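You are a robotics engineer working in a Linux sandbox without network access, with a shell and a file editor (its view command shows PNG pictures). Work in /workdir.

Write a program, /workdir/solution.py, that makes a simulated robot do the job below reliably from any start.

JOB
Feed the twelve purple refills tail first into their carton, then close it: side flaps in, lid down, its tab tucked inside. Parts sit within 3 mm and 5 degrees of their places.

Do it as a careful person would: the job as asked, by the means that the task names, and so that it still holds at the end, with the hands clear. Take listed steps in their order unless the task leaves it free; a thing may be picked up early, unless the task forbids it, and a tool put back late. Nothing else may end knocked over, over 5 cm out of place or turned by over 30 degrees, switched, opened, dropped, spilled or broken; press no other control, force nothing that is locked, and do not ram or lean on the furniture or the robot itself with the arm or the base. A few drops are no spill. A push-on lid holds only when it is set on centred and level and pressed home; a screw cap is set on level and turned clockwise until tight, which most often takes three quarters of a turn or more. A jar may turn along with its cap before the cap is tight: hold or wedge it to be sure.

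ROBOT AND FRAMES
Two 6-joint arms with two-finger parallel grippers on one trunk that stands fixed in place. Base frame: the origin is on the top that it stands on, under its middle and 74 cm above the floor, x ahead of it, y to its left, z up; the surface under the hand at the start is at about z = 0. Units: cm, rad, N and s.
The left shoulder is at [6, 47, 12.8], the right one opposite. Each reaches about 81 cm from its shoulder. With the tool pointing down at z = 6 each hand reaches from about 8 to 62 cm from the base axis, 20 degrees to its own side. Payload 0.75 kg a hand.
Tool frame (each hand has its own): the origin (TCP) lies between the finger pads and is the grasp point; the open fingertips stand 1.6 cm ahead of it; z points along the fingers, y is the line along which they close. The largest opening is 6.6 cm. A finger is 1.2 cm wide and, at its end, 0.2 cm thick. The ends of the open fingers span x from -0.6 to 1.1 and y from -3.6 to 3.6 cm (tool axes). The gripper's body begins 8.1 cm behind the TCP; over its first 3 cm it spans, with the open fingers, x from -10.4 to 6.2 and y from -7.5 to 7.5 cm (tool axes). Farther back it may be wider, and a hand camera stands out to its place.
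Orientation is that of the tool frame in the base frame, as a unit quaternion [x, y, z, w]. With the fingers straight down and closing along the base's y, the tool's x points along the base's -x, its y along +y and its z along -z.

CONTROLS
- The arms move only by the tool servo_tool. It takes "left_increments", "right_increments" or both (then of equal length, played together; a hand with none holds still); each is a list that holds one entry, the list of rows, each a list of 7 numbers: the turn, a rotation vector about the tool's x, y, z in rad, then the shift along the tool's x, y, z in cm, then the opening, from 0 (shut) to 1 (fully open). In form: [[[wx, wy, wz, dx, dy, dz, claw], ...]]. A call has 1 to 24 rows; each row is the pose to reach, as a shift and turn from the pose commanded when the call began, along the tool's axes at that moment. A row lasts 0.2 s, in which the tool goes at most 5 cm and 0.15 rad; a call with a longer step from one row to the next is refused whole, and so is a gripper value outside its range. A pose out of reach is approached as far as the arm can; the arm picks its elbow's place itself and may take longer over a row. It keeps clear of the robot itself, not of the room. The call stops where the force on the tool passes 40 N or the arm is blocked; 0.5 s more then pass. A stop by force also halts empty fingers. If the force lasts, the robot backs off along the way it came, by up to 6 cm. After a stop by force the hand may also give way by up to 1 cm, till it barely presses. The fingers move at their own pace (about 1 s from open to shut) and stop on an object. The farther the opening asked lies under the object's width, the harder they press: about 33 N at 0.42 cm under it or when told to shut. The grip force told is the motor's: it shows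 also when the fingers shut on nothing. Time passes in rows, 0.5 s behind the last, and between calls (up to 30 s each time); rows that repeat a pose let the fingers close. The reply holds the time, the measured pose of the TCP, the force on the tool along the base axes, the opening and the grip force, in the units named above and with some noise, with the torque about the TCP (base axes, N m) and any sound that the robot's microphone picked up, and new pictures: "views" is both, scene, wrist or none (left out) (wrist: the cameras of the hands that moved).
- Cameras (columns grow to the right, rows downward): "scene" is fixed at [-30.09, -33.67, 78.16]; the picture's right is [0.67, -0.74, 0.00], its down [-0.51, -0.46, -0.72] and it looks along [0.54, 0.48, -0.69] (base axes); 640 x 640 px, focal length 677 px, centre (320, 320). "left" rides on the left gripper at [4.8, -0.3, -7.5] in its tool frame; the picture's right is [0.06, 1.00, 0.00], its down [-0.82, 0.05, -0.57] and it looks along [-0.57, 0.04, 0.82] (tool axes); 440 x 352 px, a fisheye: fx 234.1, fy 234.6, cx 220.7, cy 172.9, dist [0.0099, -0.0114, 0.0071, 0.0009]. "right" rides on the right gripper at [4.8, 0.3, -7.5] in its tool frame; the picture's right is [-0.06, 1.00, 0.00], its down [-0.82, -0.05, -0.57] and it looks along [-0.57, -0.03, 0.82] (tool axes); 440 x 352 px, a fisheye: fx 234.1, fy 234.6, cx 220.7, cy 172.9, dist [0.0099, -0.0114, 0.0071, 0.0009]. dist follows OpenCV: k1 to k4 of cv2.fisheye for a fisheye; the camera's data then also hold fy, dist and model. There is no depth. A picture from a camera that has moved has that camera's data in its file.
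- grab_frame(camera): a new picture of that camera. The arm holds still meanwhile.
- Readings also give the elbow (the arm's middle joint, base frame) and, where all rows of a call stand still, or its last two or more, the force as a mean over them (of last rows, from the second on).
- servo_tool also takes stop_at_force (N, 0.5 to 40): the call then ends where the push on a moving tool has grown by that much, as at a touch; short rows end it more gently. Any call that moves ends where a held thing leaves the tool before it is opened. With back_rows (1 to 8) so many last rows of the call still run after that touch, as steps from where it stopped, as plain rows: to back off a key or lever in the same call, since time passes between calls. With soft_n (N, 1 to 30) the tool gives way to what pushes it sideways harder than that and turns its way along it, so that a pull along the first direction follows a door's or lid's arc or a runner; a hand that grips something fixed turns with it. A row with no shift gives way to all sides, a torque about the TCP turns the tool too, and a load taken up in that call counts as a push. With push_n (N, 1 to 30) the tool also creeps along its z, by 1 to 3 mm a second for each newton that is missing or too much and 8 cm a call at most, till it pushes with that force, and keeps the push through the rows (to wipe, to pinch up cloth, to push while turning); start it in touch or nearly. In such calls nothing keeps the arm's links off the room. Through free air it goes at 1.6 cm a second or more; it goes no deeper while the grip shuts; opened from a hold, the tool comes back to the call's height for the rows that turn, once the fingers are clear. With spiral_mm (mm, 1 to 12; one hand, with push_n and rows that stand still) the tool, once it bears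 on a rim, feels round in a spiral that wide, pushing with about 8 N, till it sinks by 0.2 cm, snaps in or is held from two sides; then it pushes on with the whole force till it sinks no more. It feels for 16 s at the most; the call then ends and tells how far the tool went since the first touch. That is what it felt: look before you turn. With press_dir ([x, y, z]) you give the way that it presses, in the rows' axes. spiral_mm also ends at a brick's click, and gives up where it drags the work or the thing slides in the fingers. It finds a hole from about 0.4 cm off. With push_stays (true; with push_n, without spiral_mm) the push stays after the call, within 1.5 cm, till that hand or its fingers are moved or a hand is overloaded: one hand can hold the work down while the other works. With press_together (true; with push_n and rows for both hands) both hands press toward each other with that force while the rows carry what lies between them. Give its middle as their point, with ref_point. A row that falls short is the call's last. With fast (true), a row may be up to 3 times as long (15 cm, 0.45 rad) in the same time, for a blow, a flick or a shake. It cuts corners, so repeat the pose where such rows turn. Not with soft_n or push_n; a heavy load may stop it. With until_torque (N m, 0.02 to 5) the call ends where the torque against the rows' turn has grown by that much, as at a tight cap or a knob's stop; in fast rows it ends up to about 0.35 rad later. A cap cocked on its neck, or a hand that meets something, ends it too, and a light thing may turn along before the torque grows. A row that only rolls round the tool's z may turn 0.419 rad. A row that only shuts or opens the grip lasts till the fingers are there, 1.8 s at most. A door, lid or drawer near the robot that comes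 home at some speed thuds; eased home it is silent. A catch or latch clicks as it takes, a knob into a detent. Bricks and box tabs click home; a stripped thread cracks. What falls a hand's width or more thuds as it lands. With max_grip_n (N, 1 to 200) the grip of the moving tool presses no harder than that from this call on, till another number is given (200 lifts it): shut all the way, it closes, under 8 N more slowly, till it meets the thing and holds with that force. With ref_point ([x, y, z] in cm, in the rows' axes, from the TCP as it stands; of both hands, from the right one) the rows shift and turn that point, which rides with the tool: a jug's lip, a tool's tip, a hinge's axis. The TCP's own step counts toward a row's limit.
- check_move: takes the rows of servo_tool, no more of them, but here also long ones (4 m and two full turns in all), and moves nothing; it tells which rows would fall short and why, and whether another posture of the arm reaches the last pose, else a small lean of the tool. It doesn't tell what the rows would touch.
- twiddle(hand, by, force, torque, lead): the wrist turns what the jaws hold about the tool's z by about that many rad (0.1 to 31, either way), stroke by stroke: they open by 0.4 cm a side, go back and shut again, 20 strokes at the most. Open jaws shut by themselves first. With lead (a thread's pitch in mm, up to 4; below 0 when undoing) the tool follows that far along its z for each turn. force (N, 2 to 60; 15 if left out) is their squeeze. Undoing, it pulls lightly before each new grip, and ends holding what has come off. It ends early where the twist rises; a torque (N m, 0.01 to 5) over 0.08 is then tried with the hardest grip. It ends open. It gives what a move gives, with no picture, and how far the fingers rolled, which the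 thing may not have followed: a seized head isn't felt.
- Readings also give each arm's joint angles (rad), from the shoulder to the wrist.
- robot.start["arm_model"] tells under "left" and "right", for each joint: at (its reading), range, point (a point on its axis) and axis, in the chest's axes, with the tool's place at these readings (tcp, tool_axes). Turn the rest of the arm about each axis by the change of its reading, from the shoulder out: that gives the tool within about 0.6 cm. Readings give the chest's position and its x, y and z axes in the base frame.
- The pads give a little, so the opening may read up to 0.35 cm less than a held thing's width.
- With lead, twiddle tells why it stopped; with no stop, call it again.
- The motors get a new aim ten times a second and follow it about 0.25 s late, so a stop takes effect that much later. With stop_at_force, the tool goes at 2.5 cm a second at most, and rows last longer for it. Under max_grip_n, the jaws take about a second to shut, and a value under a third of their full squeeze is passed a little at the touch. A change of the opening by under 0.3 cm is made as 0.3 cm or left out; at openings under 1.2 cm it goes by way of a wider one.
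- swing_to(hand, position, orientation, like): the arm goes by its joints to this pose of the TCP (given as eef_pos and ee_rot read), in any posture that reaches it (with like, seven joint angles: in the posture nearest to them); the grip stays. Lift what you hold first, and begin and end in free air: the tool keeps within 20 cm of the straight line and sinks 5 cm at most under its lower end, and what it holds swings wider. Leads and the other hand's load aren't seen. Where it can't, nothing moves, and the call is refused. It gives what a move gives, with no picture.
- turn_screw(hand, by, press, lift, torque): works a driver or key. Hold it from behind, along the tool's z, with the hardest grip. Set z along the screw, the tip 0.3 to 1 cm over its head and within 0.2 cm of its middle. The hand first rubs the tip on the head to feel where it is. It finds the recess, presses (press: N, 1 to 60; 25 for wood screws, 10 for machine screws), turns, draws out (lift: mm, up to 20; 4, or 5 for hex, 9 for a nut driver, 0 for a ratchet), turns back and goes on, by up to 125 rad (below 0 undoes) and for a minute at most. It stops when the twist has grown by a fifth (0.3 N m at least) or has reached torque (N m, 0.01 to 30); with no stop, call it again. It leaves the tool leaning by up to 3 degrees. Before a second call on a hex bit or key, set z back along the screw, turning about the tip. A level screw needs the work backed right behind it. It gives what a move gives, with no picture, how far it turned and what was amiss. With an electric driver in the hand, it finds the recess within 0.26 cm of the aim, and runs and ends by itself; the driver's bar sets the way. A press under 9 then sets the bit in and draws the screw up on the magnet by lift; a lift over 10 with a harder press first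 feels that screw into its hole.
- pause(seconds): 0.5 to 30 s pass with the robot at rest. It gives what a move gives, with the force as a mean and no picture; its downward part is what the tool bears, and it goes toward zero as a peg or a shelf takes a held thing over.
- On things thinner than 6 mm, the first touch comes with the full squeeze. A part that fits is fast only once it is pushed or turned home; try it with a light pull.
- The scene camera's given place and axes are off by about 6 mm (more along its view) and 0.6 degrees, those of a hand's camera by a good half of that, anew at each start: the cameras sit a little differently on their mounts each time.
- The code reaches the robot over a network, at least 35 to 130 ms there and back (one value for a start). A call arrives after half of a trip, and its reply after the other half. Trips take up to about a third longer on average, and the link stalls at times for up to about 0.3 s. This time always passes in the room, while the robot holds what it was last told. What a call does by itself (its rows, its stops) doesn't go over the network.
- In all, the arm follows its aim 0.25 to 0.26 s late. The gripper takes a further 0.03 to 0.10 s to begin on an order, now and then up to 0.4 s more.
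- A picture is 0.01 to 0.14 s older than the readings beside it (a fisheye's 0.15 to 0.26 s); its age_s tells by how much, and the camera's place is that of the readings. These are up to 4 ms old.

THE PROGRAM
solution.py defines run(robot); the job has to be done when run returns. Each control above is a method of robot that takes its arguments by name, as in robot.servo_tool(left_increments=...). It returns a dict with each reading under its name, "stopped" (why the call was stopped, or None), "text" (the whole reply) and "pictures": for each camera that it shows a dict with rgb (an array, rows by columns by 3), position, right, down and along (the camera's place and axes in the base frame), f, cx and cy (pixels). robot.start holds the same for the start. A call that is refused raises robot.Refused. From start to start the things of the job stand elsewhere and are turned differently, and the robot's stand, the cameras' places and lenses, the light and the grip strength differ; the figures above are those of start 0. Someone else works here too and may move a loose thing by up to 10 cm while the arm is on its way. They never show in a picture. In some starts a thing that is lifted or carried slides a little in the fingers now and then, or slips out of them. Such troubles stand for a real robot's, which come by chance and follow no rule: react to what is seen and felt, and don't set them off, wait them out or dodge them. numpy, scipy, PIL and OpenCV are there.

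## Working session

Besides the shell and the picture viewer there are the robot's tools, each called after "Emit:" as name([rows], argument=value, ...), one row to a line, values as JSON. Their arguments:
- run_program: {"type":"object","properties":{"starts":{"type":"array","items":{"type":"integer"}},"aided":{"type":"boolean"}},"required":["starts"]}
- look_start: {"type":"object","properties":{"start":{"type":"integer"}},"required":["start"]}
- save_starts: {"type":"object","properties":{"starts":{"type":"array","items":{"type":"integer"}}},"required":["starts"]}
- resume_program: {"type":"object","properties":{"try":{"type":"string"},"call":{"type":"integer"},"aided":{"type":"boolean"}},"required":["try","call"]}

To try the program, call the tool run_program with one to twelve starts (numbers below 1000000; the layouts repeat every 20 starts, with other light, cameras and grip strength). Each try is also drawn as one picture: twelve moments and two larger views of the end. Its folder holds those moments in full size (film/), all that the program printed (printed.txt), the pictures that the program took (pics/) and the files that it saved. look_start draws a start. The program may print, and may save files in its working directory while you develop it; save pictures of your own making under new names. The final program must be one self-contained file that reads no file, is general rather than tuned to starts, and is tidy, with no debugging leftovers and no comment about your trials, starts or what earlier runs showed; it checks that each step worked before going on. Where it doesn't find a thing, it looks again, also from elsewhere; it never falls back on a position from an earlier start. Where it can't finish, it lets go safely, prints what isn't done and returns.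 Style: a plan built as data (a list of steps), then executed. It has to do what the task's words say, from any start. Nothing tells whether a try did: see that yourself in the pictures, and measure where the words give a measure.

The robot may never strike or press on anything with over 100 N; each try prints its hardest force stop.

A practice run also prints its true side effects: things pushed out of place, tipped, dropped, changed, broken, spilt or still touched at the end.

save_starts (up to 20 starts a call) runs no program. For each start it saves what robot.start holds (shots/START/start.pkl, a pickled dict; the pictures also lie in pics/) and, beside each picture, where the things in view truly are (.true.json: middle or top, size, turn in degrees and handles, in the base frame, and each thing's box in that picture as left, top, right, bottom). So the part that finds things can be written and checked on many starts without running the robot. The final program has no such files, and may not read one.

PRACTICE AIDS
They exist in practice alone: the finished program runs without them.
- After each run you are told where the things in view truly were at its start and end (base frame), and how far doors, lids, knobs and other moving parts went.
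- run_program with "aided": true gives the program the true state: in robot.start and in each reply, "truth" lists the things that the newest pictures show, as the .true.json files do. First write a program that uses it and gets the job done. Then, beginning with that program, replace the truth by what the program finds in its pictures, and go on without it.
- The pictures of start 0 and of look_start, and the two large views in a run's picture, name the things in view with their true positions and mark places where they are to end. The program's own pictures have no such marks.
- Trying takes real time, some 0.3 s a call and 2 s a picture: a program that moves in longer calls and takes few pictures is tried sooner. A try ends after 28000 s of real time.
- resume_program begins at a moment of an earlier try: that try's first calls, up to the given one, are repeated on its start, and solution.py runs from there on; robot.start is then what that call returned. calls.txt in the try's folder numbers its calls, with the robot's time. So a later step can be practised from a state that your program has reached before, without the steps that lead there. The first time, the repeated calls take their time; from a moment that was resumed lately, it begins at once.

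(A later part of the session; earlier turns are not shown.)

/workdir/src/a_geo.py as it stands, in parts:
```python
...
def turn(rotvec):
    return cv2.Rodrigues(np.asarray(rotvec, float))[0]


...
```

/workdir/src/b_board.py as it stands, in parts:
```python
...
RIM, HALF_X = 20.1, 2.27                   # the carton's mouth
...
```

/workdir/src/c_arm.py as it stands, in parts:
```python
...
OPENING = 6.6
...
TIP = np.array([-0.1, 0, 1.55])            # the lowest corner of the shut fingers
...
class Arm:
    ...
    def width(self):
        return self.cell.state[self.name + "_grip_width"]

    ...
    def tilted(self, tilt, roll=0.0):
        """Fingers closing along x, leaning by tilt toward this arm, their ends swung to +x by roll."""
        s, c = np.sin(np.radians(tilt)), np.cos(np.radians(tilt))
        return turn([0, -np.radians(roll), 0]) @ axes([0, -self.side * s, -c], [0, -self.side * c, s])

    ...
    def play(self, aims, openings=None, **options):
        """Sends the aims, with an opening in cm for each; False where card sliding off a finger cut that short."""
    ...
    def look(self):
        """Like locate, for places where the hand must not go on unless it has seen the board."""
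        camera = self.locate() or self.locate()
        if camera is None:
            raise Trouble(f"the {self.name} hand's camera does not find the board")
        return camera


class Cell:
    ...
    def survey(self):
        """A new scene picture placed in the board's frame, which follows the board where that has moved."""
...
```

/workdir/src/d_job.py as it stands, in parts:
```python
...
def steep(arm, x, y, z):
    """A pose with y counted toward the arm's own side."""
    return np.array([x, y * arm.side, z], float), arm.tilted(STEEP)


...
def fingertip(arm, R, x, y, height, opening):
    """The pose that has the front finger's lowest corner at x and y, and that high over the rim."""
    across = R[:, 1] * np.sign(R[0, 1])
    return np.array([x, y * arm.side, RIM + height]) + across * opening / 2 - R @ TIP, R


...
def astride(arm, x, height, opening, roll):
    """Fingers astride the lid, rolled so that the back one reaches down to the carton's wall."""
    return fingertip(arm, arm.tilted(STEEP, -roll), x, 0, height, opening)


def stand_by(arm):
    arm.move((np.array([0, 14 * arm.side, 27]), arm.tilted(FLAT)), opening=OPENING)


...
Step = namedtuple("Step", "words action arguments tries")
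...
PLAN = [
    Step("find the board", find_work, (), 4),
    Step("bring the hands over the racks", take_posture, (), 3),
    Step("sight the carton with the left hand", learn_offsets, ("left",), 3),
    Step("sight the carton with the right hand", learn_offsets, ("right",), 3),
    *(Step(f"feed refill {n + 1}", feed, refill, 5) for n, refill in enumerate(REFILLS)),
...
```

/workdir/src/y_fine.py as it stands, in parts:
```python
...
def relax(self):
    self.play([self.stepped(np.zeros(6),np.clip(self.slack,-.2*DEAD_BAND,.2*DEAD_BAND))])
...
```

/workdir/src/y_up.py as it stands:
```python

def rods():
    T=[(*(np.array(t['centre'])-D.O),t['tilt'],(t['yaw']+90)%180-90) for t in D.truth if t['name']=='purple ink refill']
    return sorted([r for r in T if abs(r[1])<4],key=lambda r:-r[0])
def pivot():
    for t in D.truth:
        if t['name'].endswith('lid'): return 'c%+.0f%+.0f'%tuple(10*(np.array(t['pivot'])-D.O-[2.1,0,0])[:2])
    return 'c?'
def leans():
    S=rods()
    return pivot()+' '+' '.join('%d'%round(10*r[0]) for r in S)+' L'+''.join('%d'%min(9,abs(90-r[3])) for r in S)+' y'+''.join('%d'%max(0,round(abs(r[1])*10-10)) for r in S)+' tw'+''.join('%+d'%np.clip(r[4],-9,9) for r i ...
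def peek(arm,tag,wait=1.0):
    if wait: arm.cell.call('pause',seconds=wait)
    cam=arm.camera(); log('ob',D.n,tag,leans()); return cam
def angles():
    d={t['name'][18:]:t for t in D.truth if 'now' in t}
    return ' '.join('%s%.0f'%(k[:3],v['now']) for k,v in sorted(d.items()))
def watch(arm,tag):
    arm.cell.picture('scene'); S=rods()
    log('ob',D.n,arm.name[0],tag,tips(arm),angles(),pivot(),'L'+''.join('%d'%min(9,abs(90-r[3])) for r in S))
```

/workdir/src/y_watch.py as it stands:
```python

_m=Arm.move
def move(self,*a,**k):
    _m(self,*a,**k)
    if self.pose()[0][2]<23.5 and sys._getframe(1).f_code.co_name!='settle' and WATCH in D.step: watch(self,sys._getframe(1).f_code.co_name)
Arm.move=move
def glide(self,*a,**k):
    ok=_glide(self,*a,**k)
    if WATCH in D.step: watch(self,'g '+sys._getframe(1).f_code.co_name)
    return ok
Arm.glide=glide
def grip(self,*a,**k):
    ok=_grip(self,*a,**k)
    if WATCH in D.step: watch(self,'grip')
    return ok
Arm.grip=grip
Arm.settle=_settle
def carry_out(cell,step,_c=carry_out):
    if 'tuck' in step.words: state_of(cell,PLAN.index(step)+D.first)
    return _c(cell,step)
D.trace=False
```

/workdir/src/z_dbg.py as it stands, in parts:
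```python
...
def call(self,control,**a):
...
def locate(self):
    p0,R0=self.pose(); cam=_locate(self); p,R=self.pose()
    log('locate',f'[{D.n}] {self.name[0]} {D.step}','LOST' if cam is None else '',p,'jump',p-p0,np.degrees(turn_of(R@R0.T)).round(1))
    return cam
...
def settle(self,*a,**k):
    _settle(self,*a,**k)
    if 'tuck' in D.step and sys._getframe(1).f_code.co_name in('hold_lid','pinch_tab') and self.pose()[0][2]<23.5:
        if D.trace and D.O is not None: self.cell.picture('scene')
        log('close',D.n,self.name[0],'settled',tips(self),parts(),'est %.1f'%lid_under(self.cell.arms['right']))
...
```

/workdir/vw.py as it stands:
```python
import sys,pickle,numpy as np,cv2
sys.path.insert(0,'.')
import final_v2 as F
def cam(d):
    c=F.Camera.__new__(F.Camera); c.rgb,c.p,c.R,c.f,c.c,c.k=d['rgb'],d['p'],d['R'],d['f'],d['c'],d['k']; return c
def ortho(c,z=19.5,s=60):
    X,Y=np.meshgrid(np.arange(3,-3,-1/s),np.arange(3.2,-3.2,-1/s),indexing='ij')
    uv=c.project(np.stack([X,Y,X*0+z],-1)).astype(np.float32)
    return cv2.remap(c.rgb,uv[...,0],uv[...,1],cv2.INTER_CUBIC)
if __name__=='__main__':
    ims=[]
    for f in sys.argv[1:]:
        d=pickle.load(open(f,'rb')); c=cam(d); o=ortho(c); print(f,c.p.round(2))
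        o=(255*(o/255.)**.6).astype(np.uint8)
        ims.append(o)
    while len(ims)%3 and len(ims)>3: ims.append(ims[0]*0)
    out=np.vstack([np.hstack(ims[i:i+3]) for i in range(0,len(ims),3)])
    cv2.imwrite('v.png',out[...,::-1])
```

```bash
cd /workdir && cat > src/e94.py <<'E'
WATCH='nothing'
def flat(arm, x, y, height, opening=0.0, twist=10, tilt=64):
    return fingertip(arm, arm.tilted(tilt) @ turn([0, 0, np.radians(twist) * arm.side]), x, y, height, opening)
def nail(arm,x,h,tilt=40,roll=0):
    return fingertip(arm,arm.tilted(tilt,roll),x,0,h,0)
def corner(arm,width=None):
    p,R=arm.pose(); return p+R@TIP-R[:,1]*np.sign(R[0,1])*(arm.width() if width is None else width)/2-[0,0,RIM]
def spread(arm,done,tag,first=1.3,last=OPENING):
    ws=np.linspace(first,last,100); goal=next((w for w in ws if done(corner(arm,w))),last)
    steps=int(abs(goal-arm.opening)/.31)
    if steps: arm.play([(*arm.aim,arm.slack)]*steps,np.linspace(arm.opening,goal,steps+1)[1:].tolist())
    watch(arm,tag+' est %.1f'%lid_at(corner(arm)))
def crease_tab(cell,attempt):
    left,right=cell.arms.values()
    for arm in (left,right): arm.move(steep(arm,0,10,28),opening=5); arm.locate()
    anvil=flat(left,3.75,1.85,2.5,0,56,68)
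    left.move(flat(left,2.5,3.5,5,0,56,68),opening=0); left.locate()
    left.move(flat(left,2.7,1.85,3,0,56,68),anvil,speed=.7); left.settle(anvil); watch(left,'anvil')
    at=lambda x,h:nail(right,x,h,40,-35)
    right.move(at(6,7),opening=0); right.locate(); right.move(at(6,4),speed=1); right.settle(at(6,4)); watch(right,'behind')
    right.move(at(4.1,4),speed=.25); watch(right,'sweep')
    right.move(at(3.6,3.7),speed=.15); watch(right,'sweep')
    right.move(at(3.6,6),steep(right,1,7,28),speed=1); watch(right,'off')
    left.move(flat(left,3,4.5,3.4,0,56,68),speed=.7); stand_by(left)
def fold_flap(cell, attempt, hand, x, opening, twist):
    arm = cell.arms[hand]
    stand_by(arm)
    cell.survey()
    arm.look()
    arm.move(flat(arm, -1, 6, 2, opening, twist),opening=opening)
    arm.locate()
    outside, under, bent, down = (flat(arm, x, y, height, opening, twist)
                                  for y, height in ((5.2, 0.9), (3.6, 0.9), (2.2, 1.5), (0.9, 0.65)))
    arm.move(outside)
    arm.locate()
    arm.settle(outside)
    arm.move(under, bent, speed=0.5)
    arm.move(down, speed=0.5); arm.relax()
    arm.locate(); watch(arm,'down %.2f'%corner(arm)[1])
def lid_at(tip):
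    x,z=(tip[[0,2]]+[[-1.4,.48],[-.5,.08]]-[2.03,.1]).T
    return np.degrees(np.arctan2(z,-x)-np.arcsin(np.minimum(1,.15/np.hypot(x,z)))).min()
def press(arm,angle): spread(arm,lambda tip:lid_at(tip)<angle,'press %d'%angle)
def lower_lid(cell, attempt):
    left, right = cell.arms.values()
    for x, h, opening, twist in ((-0.5, .75, 4.2, 24), (-0.5, .65, 3.0, 32), (-0.5, .5, 2.3, 38), (-0.5, .5, 1.65, 40)):
        if opening==2.3: spread(right,lambda tip:tip[2]<.36,'flap',5.2)
        left.glide(flat(left, x, .9, h, opening, twist), opening); watch(left,'draw')
    left.relax()
    p,R=right.pose(); right.move((p+[0,-1.5,.5],R),(p+[0,-4.5,1],R),speed=.4); watch(right,'out')
    pose=flat(right,-.1,1.5,.2,6.0,67,82); R=pose[1]
    right.move((pose[0]+[0,-4,1.2],R),opening=4); right.locate()
    right.move((pose[0]+[0,0,1.2],R),speed=1,opening=0); right.move(pose,speed=.5); right.locate(); right.settle(pose,.2); right.relax(); watch(right,'over')
    right.grip(1.3)
    press(right,39); 
    p,R=left.pose(); left.move((p+[0,1.5,.3],R),(p+[0,4.5,.6],R),speed=.4); watch(left,'off')
    for a in (32,24): press(right,a)
    left.move(steep(left, -3, 7, 25))
def tuck_tab(cell,attempt):
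    left,right=cell.arms.values()
    above = astride(left, -2.8, 3.8, OPENING, 13)
    left.move((above[0] + [0, 4, 0.6], above[1]),opening=OPENING); left.locate()
    left.move(above); left.locate(); left.settle(above)
    beside=astride(left,-2.8,.6,OPENING,13)
    left.move(beside,speed=.3); left.relax(); left.locate(); watch(left,'beside')
    for x in (-2.4,-2.08): spread(left,lambda tip:tip[0]>x,'pinch',6.6,4.6)
    press(right,18); press(right,12)
    left.grip(left.opening+.35,2); left.grip(6.6,2); watch(left,'loose')
    left.move(astride(left,-3.3,3,OPENING,13),speed=1); left.move(steep(left,0,4,26)); watch(left,'away')
    for a in (7,3,-1,-5): press(right,a)
    right.grip(3); watch(right,'up'); stand_by(right); cell.call('pause',seconds=3); watch(right,'end')
PLAN[17:]=[Step('crease',crease_tab,(),1),Step("fold in the right flap", fold_flap, ("right", 0.1, 5.6, 80), 1),
    Step("fold in the left flap", fold_flap, ("left", -0.5, OPENING, 20), 1),
    Step("bring the lid down", lower_lid, (), 1),Step('tuck',tuck_tab,(),1)]
E
./mk.sh a_geo.py b_board.py c_arm.py d_job.py z_dbg.py y_up.py y_watch.py y_fine.py s_state.py e94.py; python3 -c "import solution"
```

```text
(no output)
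```

Emit:
resume_program(try="128_start1021", call=437, aided=true)

```text
start 1021: the program ran to its end; ended at 680 s after 115 calls; force stops 0; side effects: none; picture: runs/143_start1021/film.png
truly, at the start (base frame, cm): purple ink refill middle [14.8, 14.0, 10.3], turned 180.0 degrees; purple ink refill middle [22.8, 14.0, 10.3], turned 180.0 degrees; purple ink refill middle [14.8, 18.5, 10.3], turned 180.0 degrees; purple ink refill middle [22.8, 18.5, 10.3], turned 180.0 degrees; purple ink refill middle [14.8, 23.0, 10.3], turned 180.0 degrees; purple ink refill middle [22.8, 23.0, 10.3], turned 180.0 degrees; purple ink refill middle [14.8, -13.0, 10.3], turned 180.0 degrees; purple ink refill middle [22.8, -13.0, 10.3], turned 180.0 degrees; purple ink refill middle [14.8, -17.5, 10.3], turned 180.0 degrees; purple ink refill middle [22.8, -17.5, 10.3], turned 180.0 degrees; purple ink refill middle [14.8, -22.0, 10.3], turned 180.0 degrees; purple ink refill middle [22.8, -22.0, 10.3], turned 180.0 degrees; purple ink carton tuck tab middle [23.4, 0.5, 24.1], turned to 12.0 degrees (shut 100.0, open 0.0); purple ink carton lid middle [22.0, 0.5, 21.7], turned to 122.0 degrees (shut 0.0, open 150.0); purple ink carton left flap middle [19.0, 3.6, 21.1], turned to 112.0 degrees (shut 0.0, open 140.0); purple ink carton right flap middle [19.0, -2.7, 21.0], turned to 118.0 degrees (shut 0.0, open 140.0)
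truly, at the end (base frame, cm): purple ink carton lid middle [18.9, 0.5, 20.3], turned to 0.0 degrees (shut 0.0, open 150.0); purple ink carton tuck tab middle [16.7, 0.6, 19.7], turned to 83.0 degrees (shut 100.0, open 0.0); purple ink carton right flap middle [18.9, -1.1, 20.2], turned to 1.4 degrees (shut 0.0, open 140.0); purple ink refill carton middle [18.8, 0.5, 10.7], turned -91.0 degrees; refill packing board middle [18.8, 0.5, 3.5], turned -90.0 degrees; refill carton leaflet middle [42.3, -3.3, 13.3], turned -80.0 degrees
truly, parts that move: purple ink carton tuck tab turns from 100 (shut) to 0 (open) degrees: 12 at the start, 12 to 96.3 on the way, 83 at the end; purple ink carton lid turns from 0 (shut) to 150 (open) degrees: 122 at the start, 0 to 126.2 on the way, 0 at the end; purple ink carton left flap turns from 0 (shut) to 140 (open) degrees: 112 at the start, 1.4 to 112.7 on the way, 1.4 at the end; purple ink carton right flap turns from 0 (shut) to 140 (open) degrees: 118 at the start, 1.4 to 118.1 on the way, 1.4 at the end
Done: twelve refills are in the carton, and it is closed.
lef 1.4 lid 0 rig 1.4 tuc 83 [2. 0.]
```

```bash
cd /workdir && cut -c1-130 runs/143_start1021/ob.txt; cut -c1-160 runs/143_start1021/extra.txt | tail -5
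```

```text
448 l anvil T[3.89 1.86 2.7 ] lef113 lid126 rig118 tuc12 c-1+1 L000000000000
452 r behind T[6.03 0.07 4.02] lef113 lid126 rig118 tuc12 c-1+1 L00000000000
454 r sweep T[ 4.4  -0.06  3.85] lef113 lid122 rig118 tuc48 c-1+0 L00000000000
456 r sweep T[ 3.81 -0.13  3.7 ] lef113 lid118 rig118 tuc81 c-1-1 L00000000000
458 r off T[ 0.53 -5.85  7.2 ] lef113 lid118 rig118 tuc41 c-1-1 L00000000000
474 r down -0.80 F[-0.09  0.64] B[0.92 5.61] w5.61 0N lef113 lid118 rig16 tuc40 c-0+0 L000000000000
486 l down 0.92 F[-0.55  0.62] B[5.66 2.62] w6.60 0N lef16 lid117 rig19 tuc39 c-1-2 L000000000000
488 l draw F[-0.53  0.97] B[3.3  2.49] w4.19 0N lef23 lid98 rig18 tuc38 c-1+0 L000000000000
490 l draw F[-0.36  0.69] B[2.1  2.09] w2.91 0N lef16 lid74 rig19 tuc38 c-1+0 L000000000000
492 r flap est 4.5 F[-0.19  0.38] B[0.95 6.24] w6.60 0N lef16 lid74 rig8 tuc38 c-1+0 L000000000000
494 l draw F[-0.43  0.59] B[1.39 1.84] w2.29 0N lef11 lid58 rig8 tuc38 c-1+0 L000000000000
496 l draw F[-0.59  0.4 ] B[0.72 1.39] w1.71 0N lef5 lid38 rig8 tuc38 c-1+0 L00000000000
499 r out F[-0.24  1.57] B[0.85 7.42] w6.60 0N lef7 lid40 rig10 tuc38 c-1+0 L00000000000
507 r over T[ 1.01 -1.12  2.83] lef6 lid39 rig9 tuc38 c-1+0 L0000000000
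510 r press 39 est 39.5 F[0.7  2.07] B[1.4  3.71] w1.80 0N lef6 lid37 rig9 tuc37 c-1+0 L0000000000
512 l off F[-0.81  1.18] B[0.48 2.19] w1.71 0N lef9 lid38 rig9 tuc37 c-1+0 L0000000000
514 r press 32 est 30.2 F[0.54 1.47] B[1.61 3.99] w2.76 0N lef7 lid29 rig7 tuc37 c-1+0 L0000000000
516 r press 24 est 25.1 F[0.29 1.26] B[1.64 4.48] w3.53 0N lef6 lid24 rig6 tuc37 c-1+0 L0000000000
526 l beside F[-3.07  0.76] B[ 3.36 -0.72] w6.60 0N lef6 lid25 rig6 tuc47 c-1+0 L000000
528 l pinch est 4.3 F[-2.36  0.54] B[ 2.71 -0.63] w5.21 0N lef6 lid25 rig6 tuc85 c-1+0 L000000
530 l pinch est 3.6 F[-2.09  0.46] B[ 2.38 -0.57] w4.59 0N lef6 lid25 rig6 tuc96 c-1+0 L0000000
532 r press 18 est 18.8 F[0.18 0.98] B[1.9  5.02] w4.43 0N lef4 lid15 rig4 tuc90 c-1+0 L000000
534 r press 12 est 12.4 F[0.08 0.71] B[2.03 5.29] w5.02 0N lef3 lid8 rig3 tuc88 c-1+0 L000000
537 l loose F[-3.07  0.69] B[ 3.36 -0.8 ] w6.60 0N lef3 lid8 rig3 tuc88 c-1+0 L000000
540 l away F[-3.17  5.13] B[3.43 5.13] w6.60 0N lef3 lid8 rig3 tuc88 c-1+0 L000000
542 r press 7 est 6.3 F[-0.04  0.45] B[2.12 5.49] w5.52 0N lef2 lid1 rig2 tuc84 c-1+0 L000000
544 r press 3 est 6.2 F[-0.07  0.45] B[2.2  5.77] w5.83 0N lef1 lid0 rig1 tuc83 c-1+0 L000000
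546 r press -1 est 5.2 F[-0.16  0.42] B[2.37 6.36] w6.51 0N lef1 lid-0 rig1 tuc83 c-1+0 L000000
547 r press -5 est 5.2 F[-0.16  0.42] B[2.37 6.36] w6.51 0N lef1 lid-0 rig1 tuc83 c-1+0 L000000
549 r up F[0.44 1.87] B[1.6  4.63] w3.01 0N lef1 lid0 rig1 tuc83 c-1+0 L000000
552 r end F[-3.41  6.24] B[3.19 6.21] w6.60 0N lef1 lid0 rig1 tuc83 c-1+0 L000000cut: runs/143_start1021/extra.txt: No such file or directory
```

```bash
cd /workdir && for r in runs/119_* runs/12[0-8]_*; do echo "== $r $(ls $r | grep state | tr '\n' ' ') $(wc -l < $r/calls.txt)"; done; for r in 119_start1021 119_start1384; do echo == $r; grep -v held runs/$r/ob.txt | cut -c1-150; done; grep -c . runs/119_start1021/all.txt; head -3 runs/127_start1021/ob.txt | cut -c1-160; cat src/y_fill.py | head -20
```

```text
== runs/119_start1021 state_16_393.txt state_4_27.txt  402
== runs/119_start1384 state_4_28.txt  316
== runs/120_start1021  201
== runs/121_start1021  447
== runs/122_start1021 state_4_27.txt  169
== runs/123_start1021 state_17_414.txt  449
== runs/124_start1021 state_17_414.txt  430
== runs/125_start1021 state_17_447.txt  447
== runs/126_start1021 state_17_433.txt  433
== runs/127_start1021 state_17_463.txt  463
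== runs/128_start1021 state_17_437.txt  437
== 119_start1021
61 1 c-1-1 -0.2:3/13 | 
94 2 c-0+1 0.1:1/13 | 1.9:3/3
123 3 c-0-1 1.8:3/2 1.3:3/2 | 1.9:2/1
157 4 c-0+1 1.8:2/2 1.4:1/2 | 2.0:3/1 0.8:1
188 5 c-0-1 1.8:3/2 1.4:3/2 0.8:3/3 | 2.0:2/1 1.1:-1/2
216 6 c-0+1 1.8:2/2 1.4:1/2 0.7:1/2 | 2.0:3/1 1.1:1/2 0.2:3/1
245 7 c-0-1 1.8:3/2 1.4:3/2 0.7:3/2 -0.3:3 | 2.0:2/1 1.1:0/2 0.4:1/2
273 8 c-0+1 1.8:2/2 1.4:1/2 0.8:1/2 0.1:2/2 | 2.0:3/1 1.1:1/2 0.4:3/2 -0.1:2/3
302 9 c-0+0 1.8:3/2 1.4:2/2 0.8:2/2 0.2:3/3 -0.4:2/4 | 1.9:3/1 1.0:0/2 0.4:2/2 -0.1:1/3
332 10 c-1+1 1.8:2/1 1.3:2/1 0.7:1/1 0.2:2/2 -0.5:2/2 | 1.9:3/1 1.0:1/1 0.4:3/2 -0.1:2/2 -1.1:3
364 11 c-1+0 1.8:3/1 1.3:3/1 0.7:2/1 0.2:3/2 -0.4:3/2 -1.6:3 | 1.9:3/1 1.0:0/1 0.4:2/2 -0.2:1/2 -0.8:2/2
392 12 c-1+0 1.7:2/1 1.3:2/1 0.7:2/1 0.1:2/2 -0.5:2/2 -1.1:1/4 | 1.9:3/1 1.0:1/1 0.4:3/2 -0.2:2/2 -0.7:3/3 -1.3:2/4
== 119_start1384
60 1 c-1-1 1.8:3 | 
95 2 c-0+1 1.8:2 | 1.4:3
126 3 c-0-1 1.8:3 1.1:3 | 1.5:2
155 4 c-0+1 2.0:2/1 1.4:1/2 | 1.7:3/2 0.6:3
187 5 c-0-1 2.0:3/1 1.5:3/2 0.5:3 | 1.8:2/2 1.2:1/2
215 6 c-0+1 2.0:2/1 1.5:1/2 0.5:1 | 1.8:3/2 1.2:3/2 0.1:3
247 7 c-0-1 2.0:3/1 1.5:3/2 0.9:3/2 0.0:3 | 1.8:2/2 1.3:2/2 0.6:2/2
275 8 c-0+1 2.0:2/1 1.5:2/2 0.9:1/3 0.4:1/3 | 1.8:3/2 1.3:3/2 0.7:3/3 -0.4:3
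30
397 begin c-1+0 1.9 1.7 1.3 1.0 0.7 0.4 0.1 -0.2 -0.5 -0.7 -1.1 -1.3 lean 111112222344 y 322123222312 tw 205120000013
405 pushed -0.29 -0.95 -1.25 c-1+0 1.9 1.7 1.3 1.0 0.6 0.4 0.1 -0.2 -0.5 -1.2 -1.5 -1.8 lean 111112222011 y 322123222312 tw 205120100913
408 up [-1.31  0.14 19.66] c-1+0 1.9 1.7 1.3 1.0 0.6 0.4 0.1 -0.2 -0.5 -1.1 -1.6 -1.9 lean 111112222000 y 322123222312 tw 205120100113

# ---- fill study hooks
import json
_let_go=let_go
def dump(tag):
    if D.truth: log('truth',json.dumps(dict(tag=tag,n=D.n,O=D.O.tolist(),truth=D.truth)))
def let_go(arm,*a,**k):
    arm.cell.picture(arm.name); p,R=arm.pose(); tail,up=arm.load.where() if arm.load else (p*0,p*0)
    log('release',D.step,arm.name[0],tail,np.degrees(up[:2])); dump('held '+D.step)
    _let_go(arm,*a,**k); dump(D.step)
def close_up(cell,attempt):
    arm=cell.arms['left']
    for y,z in ((-1,27),(0.5,24.5)):
        arm.move(steep(arm,-0.5,y,z+1.5),opening=5.3); arm.move(steep(arm,-0.5,y,z),speed=1); cell.call('pause',seconds=1)
        keep(arm,arm.look(),'fill'); dump('end')
    arm.move(steep(arm,0,0,27),steep(arm,0,12,27))
def fill_only():
    PLAN[16:]=[Step('look',close_up,(),1)]
def fill_and_close():
    PLAN.insert(16,Step('look',close_up,(),1))
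```

```bash
cd /workdir && cat runs/119_start1384/printed.txt | head -8 | cut -c1-200; tail -5 runs/119_start1384/all.txt | cut -c1-150; ls runs/119_start1021/*.pkl | tail -4; ls runs/12[78]_start1021/*.pkl; cut -c1-170 runs/128_start1021/ob.txt | sed 's/ y[0-9]* tw.*//' ; python3 vw.py $(ls runs/119_start1021/*.pkl | tail -2) runs/128_start1021/*.pkl runs/127_start1021/*.pkl $(ls runs/119_start1384/*.pkl | tail -1) $(ls runs/119_start1021/*.pkl | head -2 | tail -1)
```

```text
feed refill 9: the refill's tail has caught at the mouth
feed refill 9: the refill's tail has caught at the mouth
Not done: feed refill 9; feed refill 10; feed refill 11; feed refill 12; look
lef 113.3 lid 124.8 rig 118.1 tuc 12 [2.1 0.1]
   opened [ 0.06 -0.02 -0.15] [-0.26  0.1  -0.05] 0.47 tip [ 0.3   1.42 19.99] depth 0.89
7 l 0 [ 0.07  0.01 -0.05] [-0.03 -0.02  0.15]
   opened [ 0.03  0.01 -0.03] [-0.08 -0.34 -0.22] 0.47 tip [-0.11 -1.38 20.02] depth 1.44
8 r 0 [ 0.06  0.08 -0.09] [-0.06 -0.04  0.01]
   opened [ 0.02  0.02 -0.04] [ 0.11  0.01 -0.25] 0.49 tip [-0.31  1.4  19.97] depth 1.05
runs/119_start1021/0364_l_fill.pkl
runs/119_start1021/0392_r_fill.pkl
runs/119_start1021/0397_l_fill.pkl
runs/119_start1021/0401_l_fill.pkl
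runs/127_start1021/0462_l_fill.pkl
runs/128_start1021/0436_l_fill.pkl
397 begin c-1+0 1.9 1.7 1.3 1.0 0.7 0.4 0.1 -0.2 -0.5 -0.7 -1.1 -1.3 lean 111112222344 y 322123222312 tw 205120000013
405 pushed -0.41 -0.85 -1.30 c-1+0 1.9 1.7 1.2 1.0 0.7 0.4 0.2 -0.1 -0.5 -1.1 -1.5 -1.7 lean 011112222011 y 322123222312 tw 305120000933
408 up [-1.38  0.03 20.03] c-1+1 1.9 1.7 1.2 1.0 0.7 0.4 0.1 -0.1 -0.5 -1.1 -1.6 -2.0 lean 011112222000 y 322123222312 tw 305120000313
416 pushed 0.19 -0.39 -0.60 c-1+0 1.9 1.7 1.2 1.0 0.7 0.4 0.1 -0.5 -0.9 -1.1 -1.6 -1.9 lean 011112200000 y 322123212312 tw 305120190999
419 up [-0.73  0.11 19.88] c-1+0 1.9 1.7 1.2 1.0 0.7 0.4 0.1 -0.4 -0.8 -1.1 -1.6 -1.9 lean 011112200000 y 322123222312 tw 305120100334
429 pushed 0.64 0.07 0.06 c-1+0 1.9 1.7 1.2 1.0 0.7 0.1 -0.1 -0.5 -0.8 -1.1 -1.6 -1.9 lean 011110000000 y 322123222312 tw 305129299999
432 up [-0.16  0.27 19.56] c-1+1 1.8 1.6 1.1 0.8 0.5 0.1 -0.2 -0.5 -0.8 -1.1 -1.6 -1.9 lean 000000000000 y 322123222322 tw 415112031556
436 out c-1+1 1.8 1.6 1.1 0.8 0.5 0.1 -0.2 -0.5 -0.8 -1.1 -1.6 -1.9 lean 000000000000 y 322123222322 tw 415112031556
runs/119_start1021/0397_l_fill.pkl [-0.23 -0.3  36.04]
runs/119_start1021/0401_l_fill.pkl [-0.13  1.47 33.46]
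runs/128_start1021/0436_l_fill.pkl [2.000e-02 1.070e+00 3.324e+01]
runs/127_start1021/0462_l_fill.pkl [-0.15  1.36 33.68]
runs/119_start1384/0275_r_fill.pkl [ 0.2  -0.89 35.14]
runs/119_start1021/0094_r_fill.pkl [ 0.16 -1.13 35.66]
```

View /workdir/v.png

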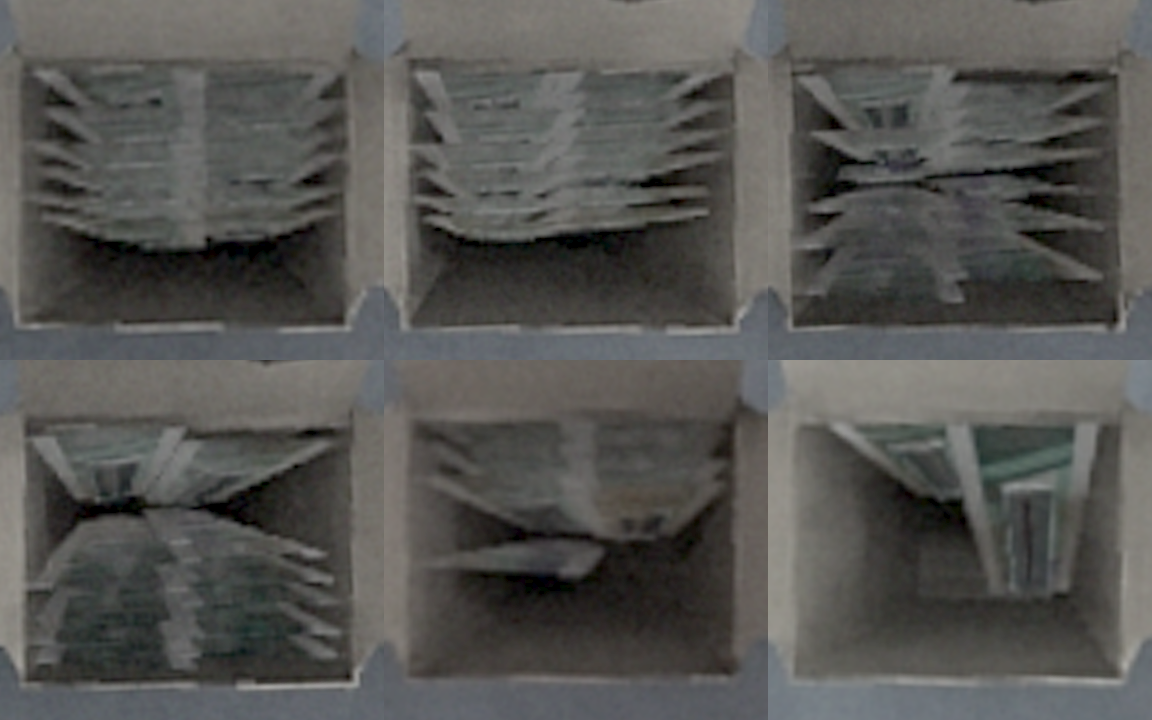

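```bash
cd /workdir && cd runs/119_start1384 && tail -3 carry.txt; grep mouth held.txt | cut -c1-100; cut -c1-110 all.txt | grep -v opened | awk '{print $1,$2,$3}' | tr '\n' ';'; echo; grep held ob.txt | sed 's/.*   go/go/' | cut -c1-100 | tail -8; cd ../119_start1021; grep mouth held.txt | cut -c1-100;  cut -c1-110 all.txt | grep -v opened | awk '{print $1,$2,$3}' | tr '\n' ';'; grep opened all.txt | sed 's/.*tip/tip/' | tr '\n' ';'
```

```text
feed refill 8 r 22.8 22.6 21.5 20.9 18.3
feed refill 9 l 22.9 22.5 21.7 20.9 20.8 21.0 20.9 20.9 20.8 19.8 19.7
feed refill 9 l 22.9 22.9 21.5 20.8 20.9 21.0 20.9 20.9 21.1 19.7 19.6
42 feed refill 1 l mouth [ 0.01 -0.1  -0.22] 90 w 0.05 33N
77 feed refill 2 r mouth [-0.07  0.07 -0.13] 90 w 0.05 33N
111 feed refill 3 l mouth [ 0.04 -0.1  -0.23] 90 w 0.04 33N
141 feed refill 4 r mouth [-0.05  0.06 -0.12] 90 w 0.04 33N
171 feed refill 5 l mouth [ 0.07 -0.18 -0.2 ] 91 w 0.05 33N
202 feed refill 6 r mouth [-0.05  0.13 -0.12] 90 w 0.04 32N
232 feed refill 7 l mouth [ 0.06 -0.2  -0.74] 90 w 0.04 33N
262 feed refill 8 r mouth [-0.05  0.02 -0.13] 90 w 0.04 33N
290 feed refill 9 l mouth [ 0.11 -0.11 -0.04] 90 w 0.05 33N
304 feed refill 9 l mouth [ 0.07 -0.16 -0.  ] 90 w 0.05 33N
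1 l 0;2 r 0;2 r 1;3 l 0;3 l 1;4 r 0;5 l 0;5 l 1;6 r 0;7 l 0;8 r 0;
go0 e [ 0.1  -0.01  0.03] [-0.19  0.11 -0.12] mid [ 1.21 -1.31]
go1 e [ 0.06 -0.06 -0.05] [-0.15 -0.16  0.17] mid [ 1.13 -1.37]
go0 e [ 0.02  0.03 -0.02] [ 0.02 -0.13  0.03] mid [0.92 1.36]
go0 e [ 0.12  0.04 -0.08] [ 0.2  -0.13 -0.09] mid [ 0.54 -1.32]
go1 e [-0.06 -0.01  0.07] [0.07 0.08 0.04] mid [ 0.38 -1.35]
go0 e [-0.05  0.06  0.04] [ 0.04  0.09 -0.04] mid [0.23 1.38]
go0 e [ 0.07  0.01 -0.05] [-0.03 -0.02  0.15] mid [-0.14 -1.32]
go0 e [ 0.06  0.08 -0.09] [-0.06 -0.04  0.01] mid [-0.33  1.42]
41 feed refill 1 l mouth [ 0.01 -0.06 -0.12] 90 w 0.06 33N
77 feed refill 2 r mouth [-0.04  0.03 -0.16] 89 w 0.03 33N
110 feed refill 3 l mouth [ 0.01 -0.04 -0.17] 90 w 0.06 32N
139 feed refill 4 r mouth [ 0.07  0.1  -0.07] 89 w 0.06 33N
172 feed refill 5 l mouth [ 0.04 -0.04 -0.17] 90 w 0.03 33N
204 feed refill 6 r mouth [ 0.01  0.17 -0.09] 90 w 0.06 32N
232 feed refill 7 l mouth [ 0.02 -0.02 -0.17] 90 w 0.03 32N
260 feed refill 8 r mouth [-0.07  0.04 -0.03] 90 w 0.03 32N
287 feed refill 9 l mouth [-0.03 -0.15 -0.12] 90 w 0.06 32N
318 feed refill 10 r mouth [-0.02  0.04 -0.1 ] 89 w 0.06 33N
347 feed refill 11 l mouth [ 0.01 -0.02 -0.05] 90 w 0.03 33N
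379 feed refill 12 r mouth [-0.07 -0.02  0.01] 90 w 0.06 33N
1 l 0;1 l 1;1 l 2;2 r 0;3 l 0;4 r 0;4 r 1;5 l 0;6 r 0;7 l 0;8 r 0;9 l 0;10 r 0;10 r 1;11 l 0;11 l 1;11 l 2;12 r 0;tip [ 1.84 -1.56 20.42] depth 1.23;tip [ 1.6   1.33 19.9 ] depth 0.89;tip [ 1.14 -1.46 20.05] depth 1.27;tip [ 0.87  1.37 19.94] depth 1.22;tip [ 0.47 -1.42 19.95] depth 0.99;tip [ 0.34  1.58 19.95] depth 1.11;tip [-0.26 -1.53 19.8 ] depth 0.93;tip [-0.35  1.38 19.96] depth 0.99;tip [-0.89 -1.5  19.96] depth 1.16;tip [-1.03  1.38 19.93] depth 1.43;tip [-1.56 -1.34 20.42] depth 0.93;tip [-1.53  1.28 20.33] depth 1.08;
```

```bash
cd /workdir; ls; ls src; cat mk.sh; cat st.sh; wc -l src/a_geo.py src/b_board.py src/c_arm.py src/d_job.py src/e83.py src/e89.py src/e94.py src/y_*.py src/z_dbg.py
```

```text
__pycache__
ba.pkl
ba.py
cl.sh
cy.py
dev
dump.py
fc.py
final_v1.py
final_v2.py
fl.py
fs.py
ft.py
fu.py
hs.py
ik.py
lib.py
mk.sh
mont.py
ob2.py
obs.py
ov.py
pics
pv.py
runs
score.py
shots
show.py
sim1.py
sim2.py
sim3.py
solution.py
src
src_old1
src_old2
src_old3
st.sh
start0
sw.py
sx.py
sy.py
t1.py
t10.py
t11.py
t12.py
t13.py
t14.py
t15.py
t16.py
t17.py
t18.py
t19.py
t2.py
t20.py
t21.py
t22.py
t23.py
t24.py
t25.py
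t26.py
t27.py
t28.py
t29.py
t3.py
t30.py
t31.py
t32.py
t33.py
t34.py
t35.py
t36.py
t37.py
t38.py
t39.py
t4.py
t40.py
t41.py
t42.py
t43.py
t44.py
t45.py
t46.py
t47.py
t48.py
t49.py
t5.py
t50.py
t51.py
t52.py
t53.py
t54.py
t55.py
t6.py
t7.py
t8.py
t9.py
tl.py
tv.py
v
v.png
vw.py
a_geo.py
b_board.py
c_arm.py
closure_ok.txt
d_job.py
e10.py
e11.py
e12.py
e13.py
e14.py
e15.py
e16.py
e17.py
e18.py
e19.py
e20.py
e21.py
e22.py
e23.py
e24.py
e25.py
e26.py
e27.py
e28.py
e29.py
e30.py
e31.py
e32.py
e33.py
e34.py
e35.py
e36.py
e37.py
e38.py
e39.py
e40.py
e41.py
e42.py
e43.py
e44.py
e45.py
e46.py
e47.py
e48.py
e49.py
e5.py
e50.py
e51.py
e52.py
e53.py
e54.py
e55.py
e56.py
e57.py
e58.py
e59.py
e60.py
e61.py
e62.py
e62a.py
e63.py
e64.py
e65.py
e66.py
e67.py
e68.py
e69.py
e7.py
e70.py
e71.py
e72.py
e73.py
e74.py
e75.py
e76.py
e77.py
e78.py
e79.py
e8.py
e80.py
e81.py
e82.py
e83.py
e84.py
e85.py
e86.py
e87.py
e88.py
e89.py
e9.py
e90.py
e91.py
e92.py
e93.py
e94.py
s_state.py
y_close.py
y_fill.py
y_fine.py
y_lean.py
y_ob.py
y_up.py
y_watch.py
z_dbg.py
#!/bin/sh
cd /workdir/src; cat "$@" > ../solution.py
#!/bin/sh
# st.sh run stepnumber -> src/s_state.py ; prints the call number
f=$(ls /workdir/runs/$1/state_$2_*.txt); echo $f
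sed 's/^STATE [0-9]* /D.S=/' $f > /workdir/src/s_state.py
  126 src/a_geo.py
  193 src/b_board.py
  318 src/c_arm.py
  426 src/d_job.py
  107 src/e83.py
   27 src/e89.py
   74 src/e94.py
   34 src/y_close.py
   20 src/y_fill.py
   26 src/y_fine.py
   11 src/y_lean.py
   29 src/y_ob.py
   20 src/y_up.py
   21 src/y_watch.py
  114 src/z_dbg.py
 1546 total
```

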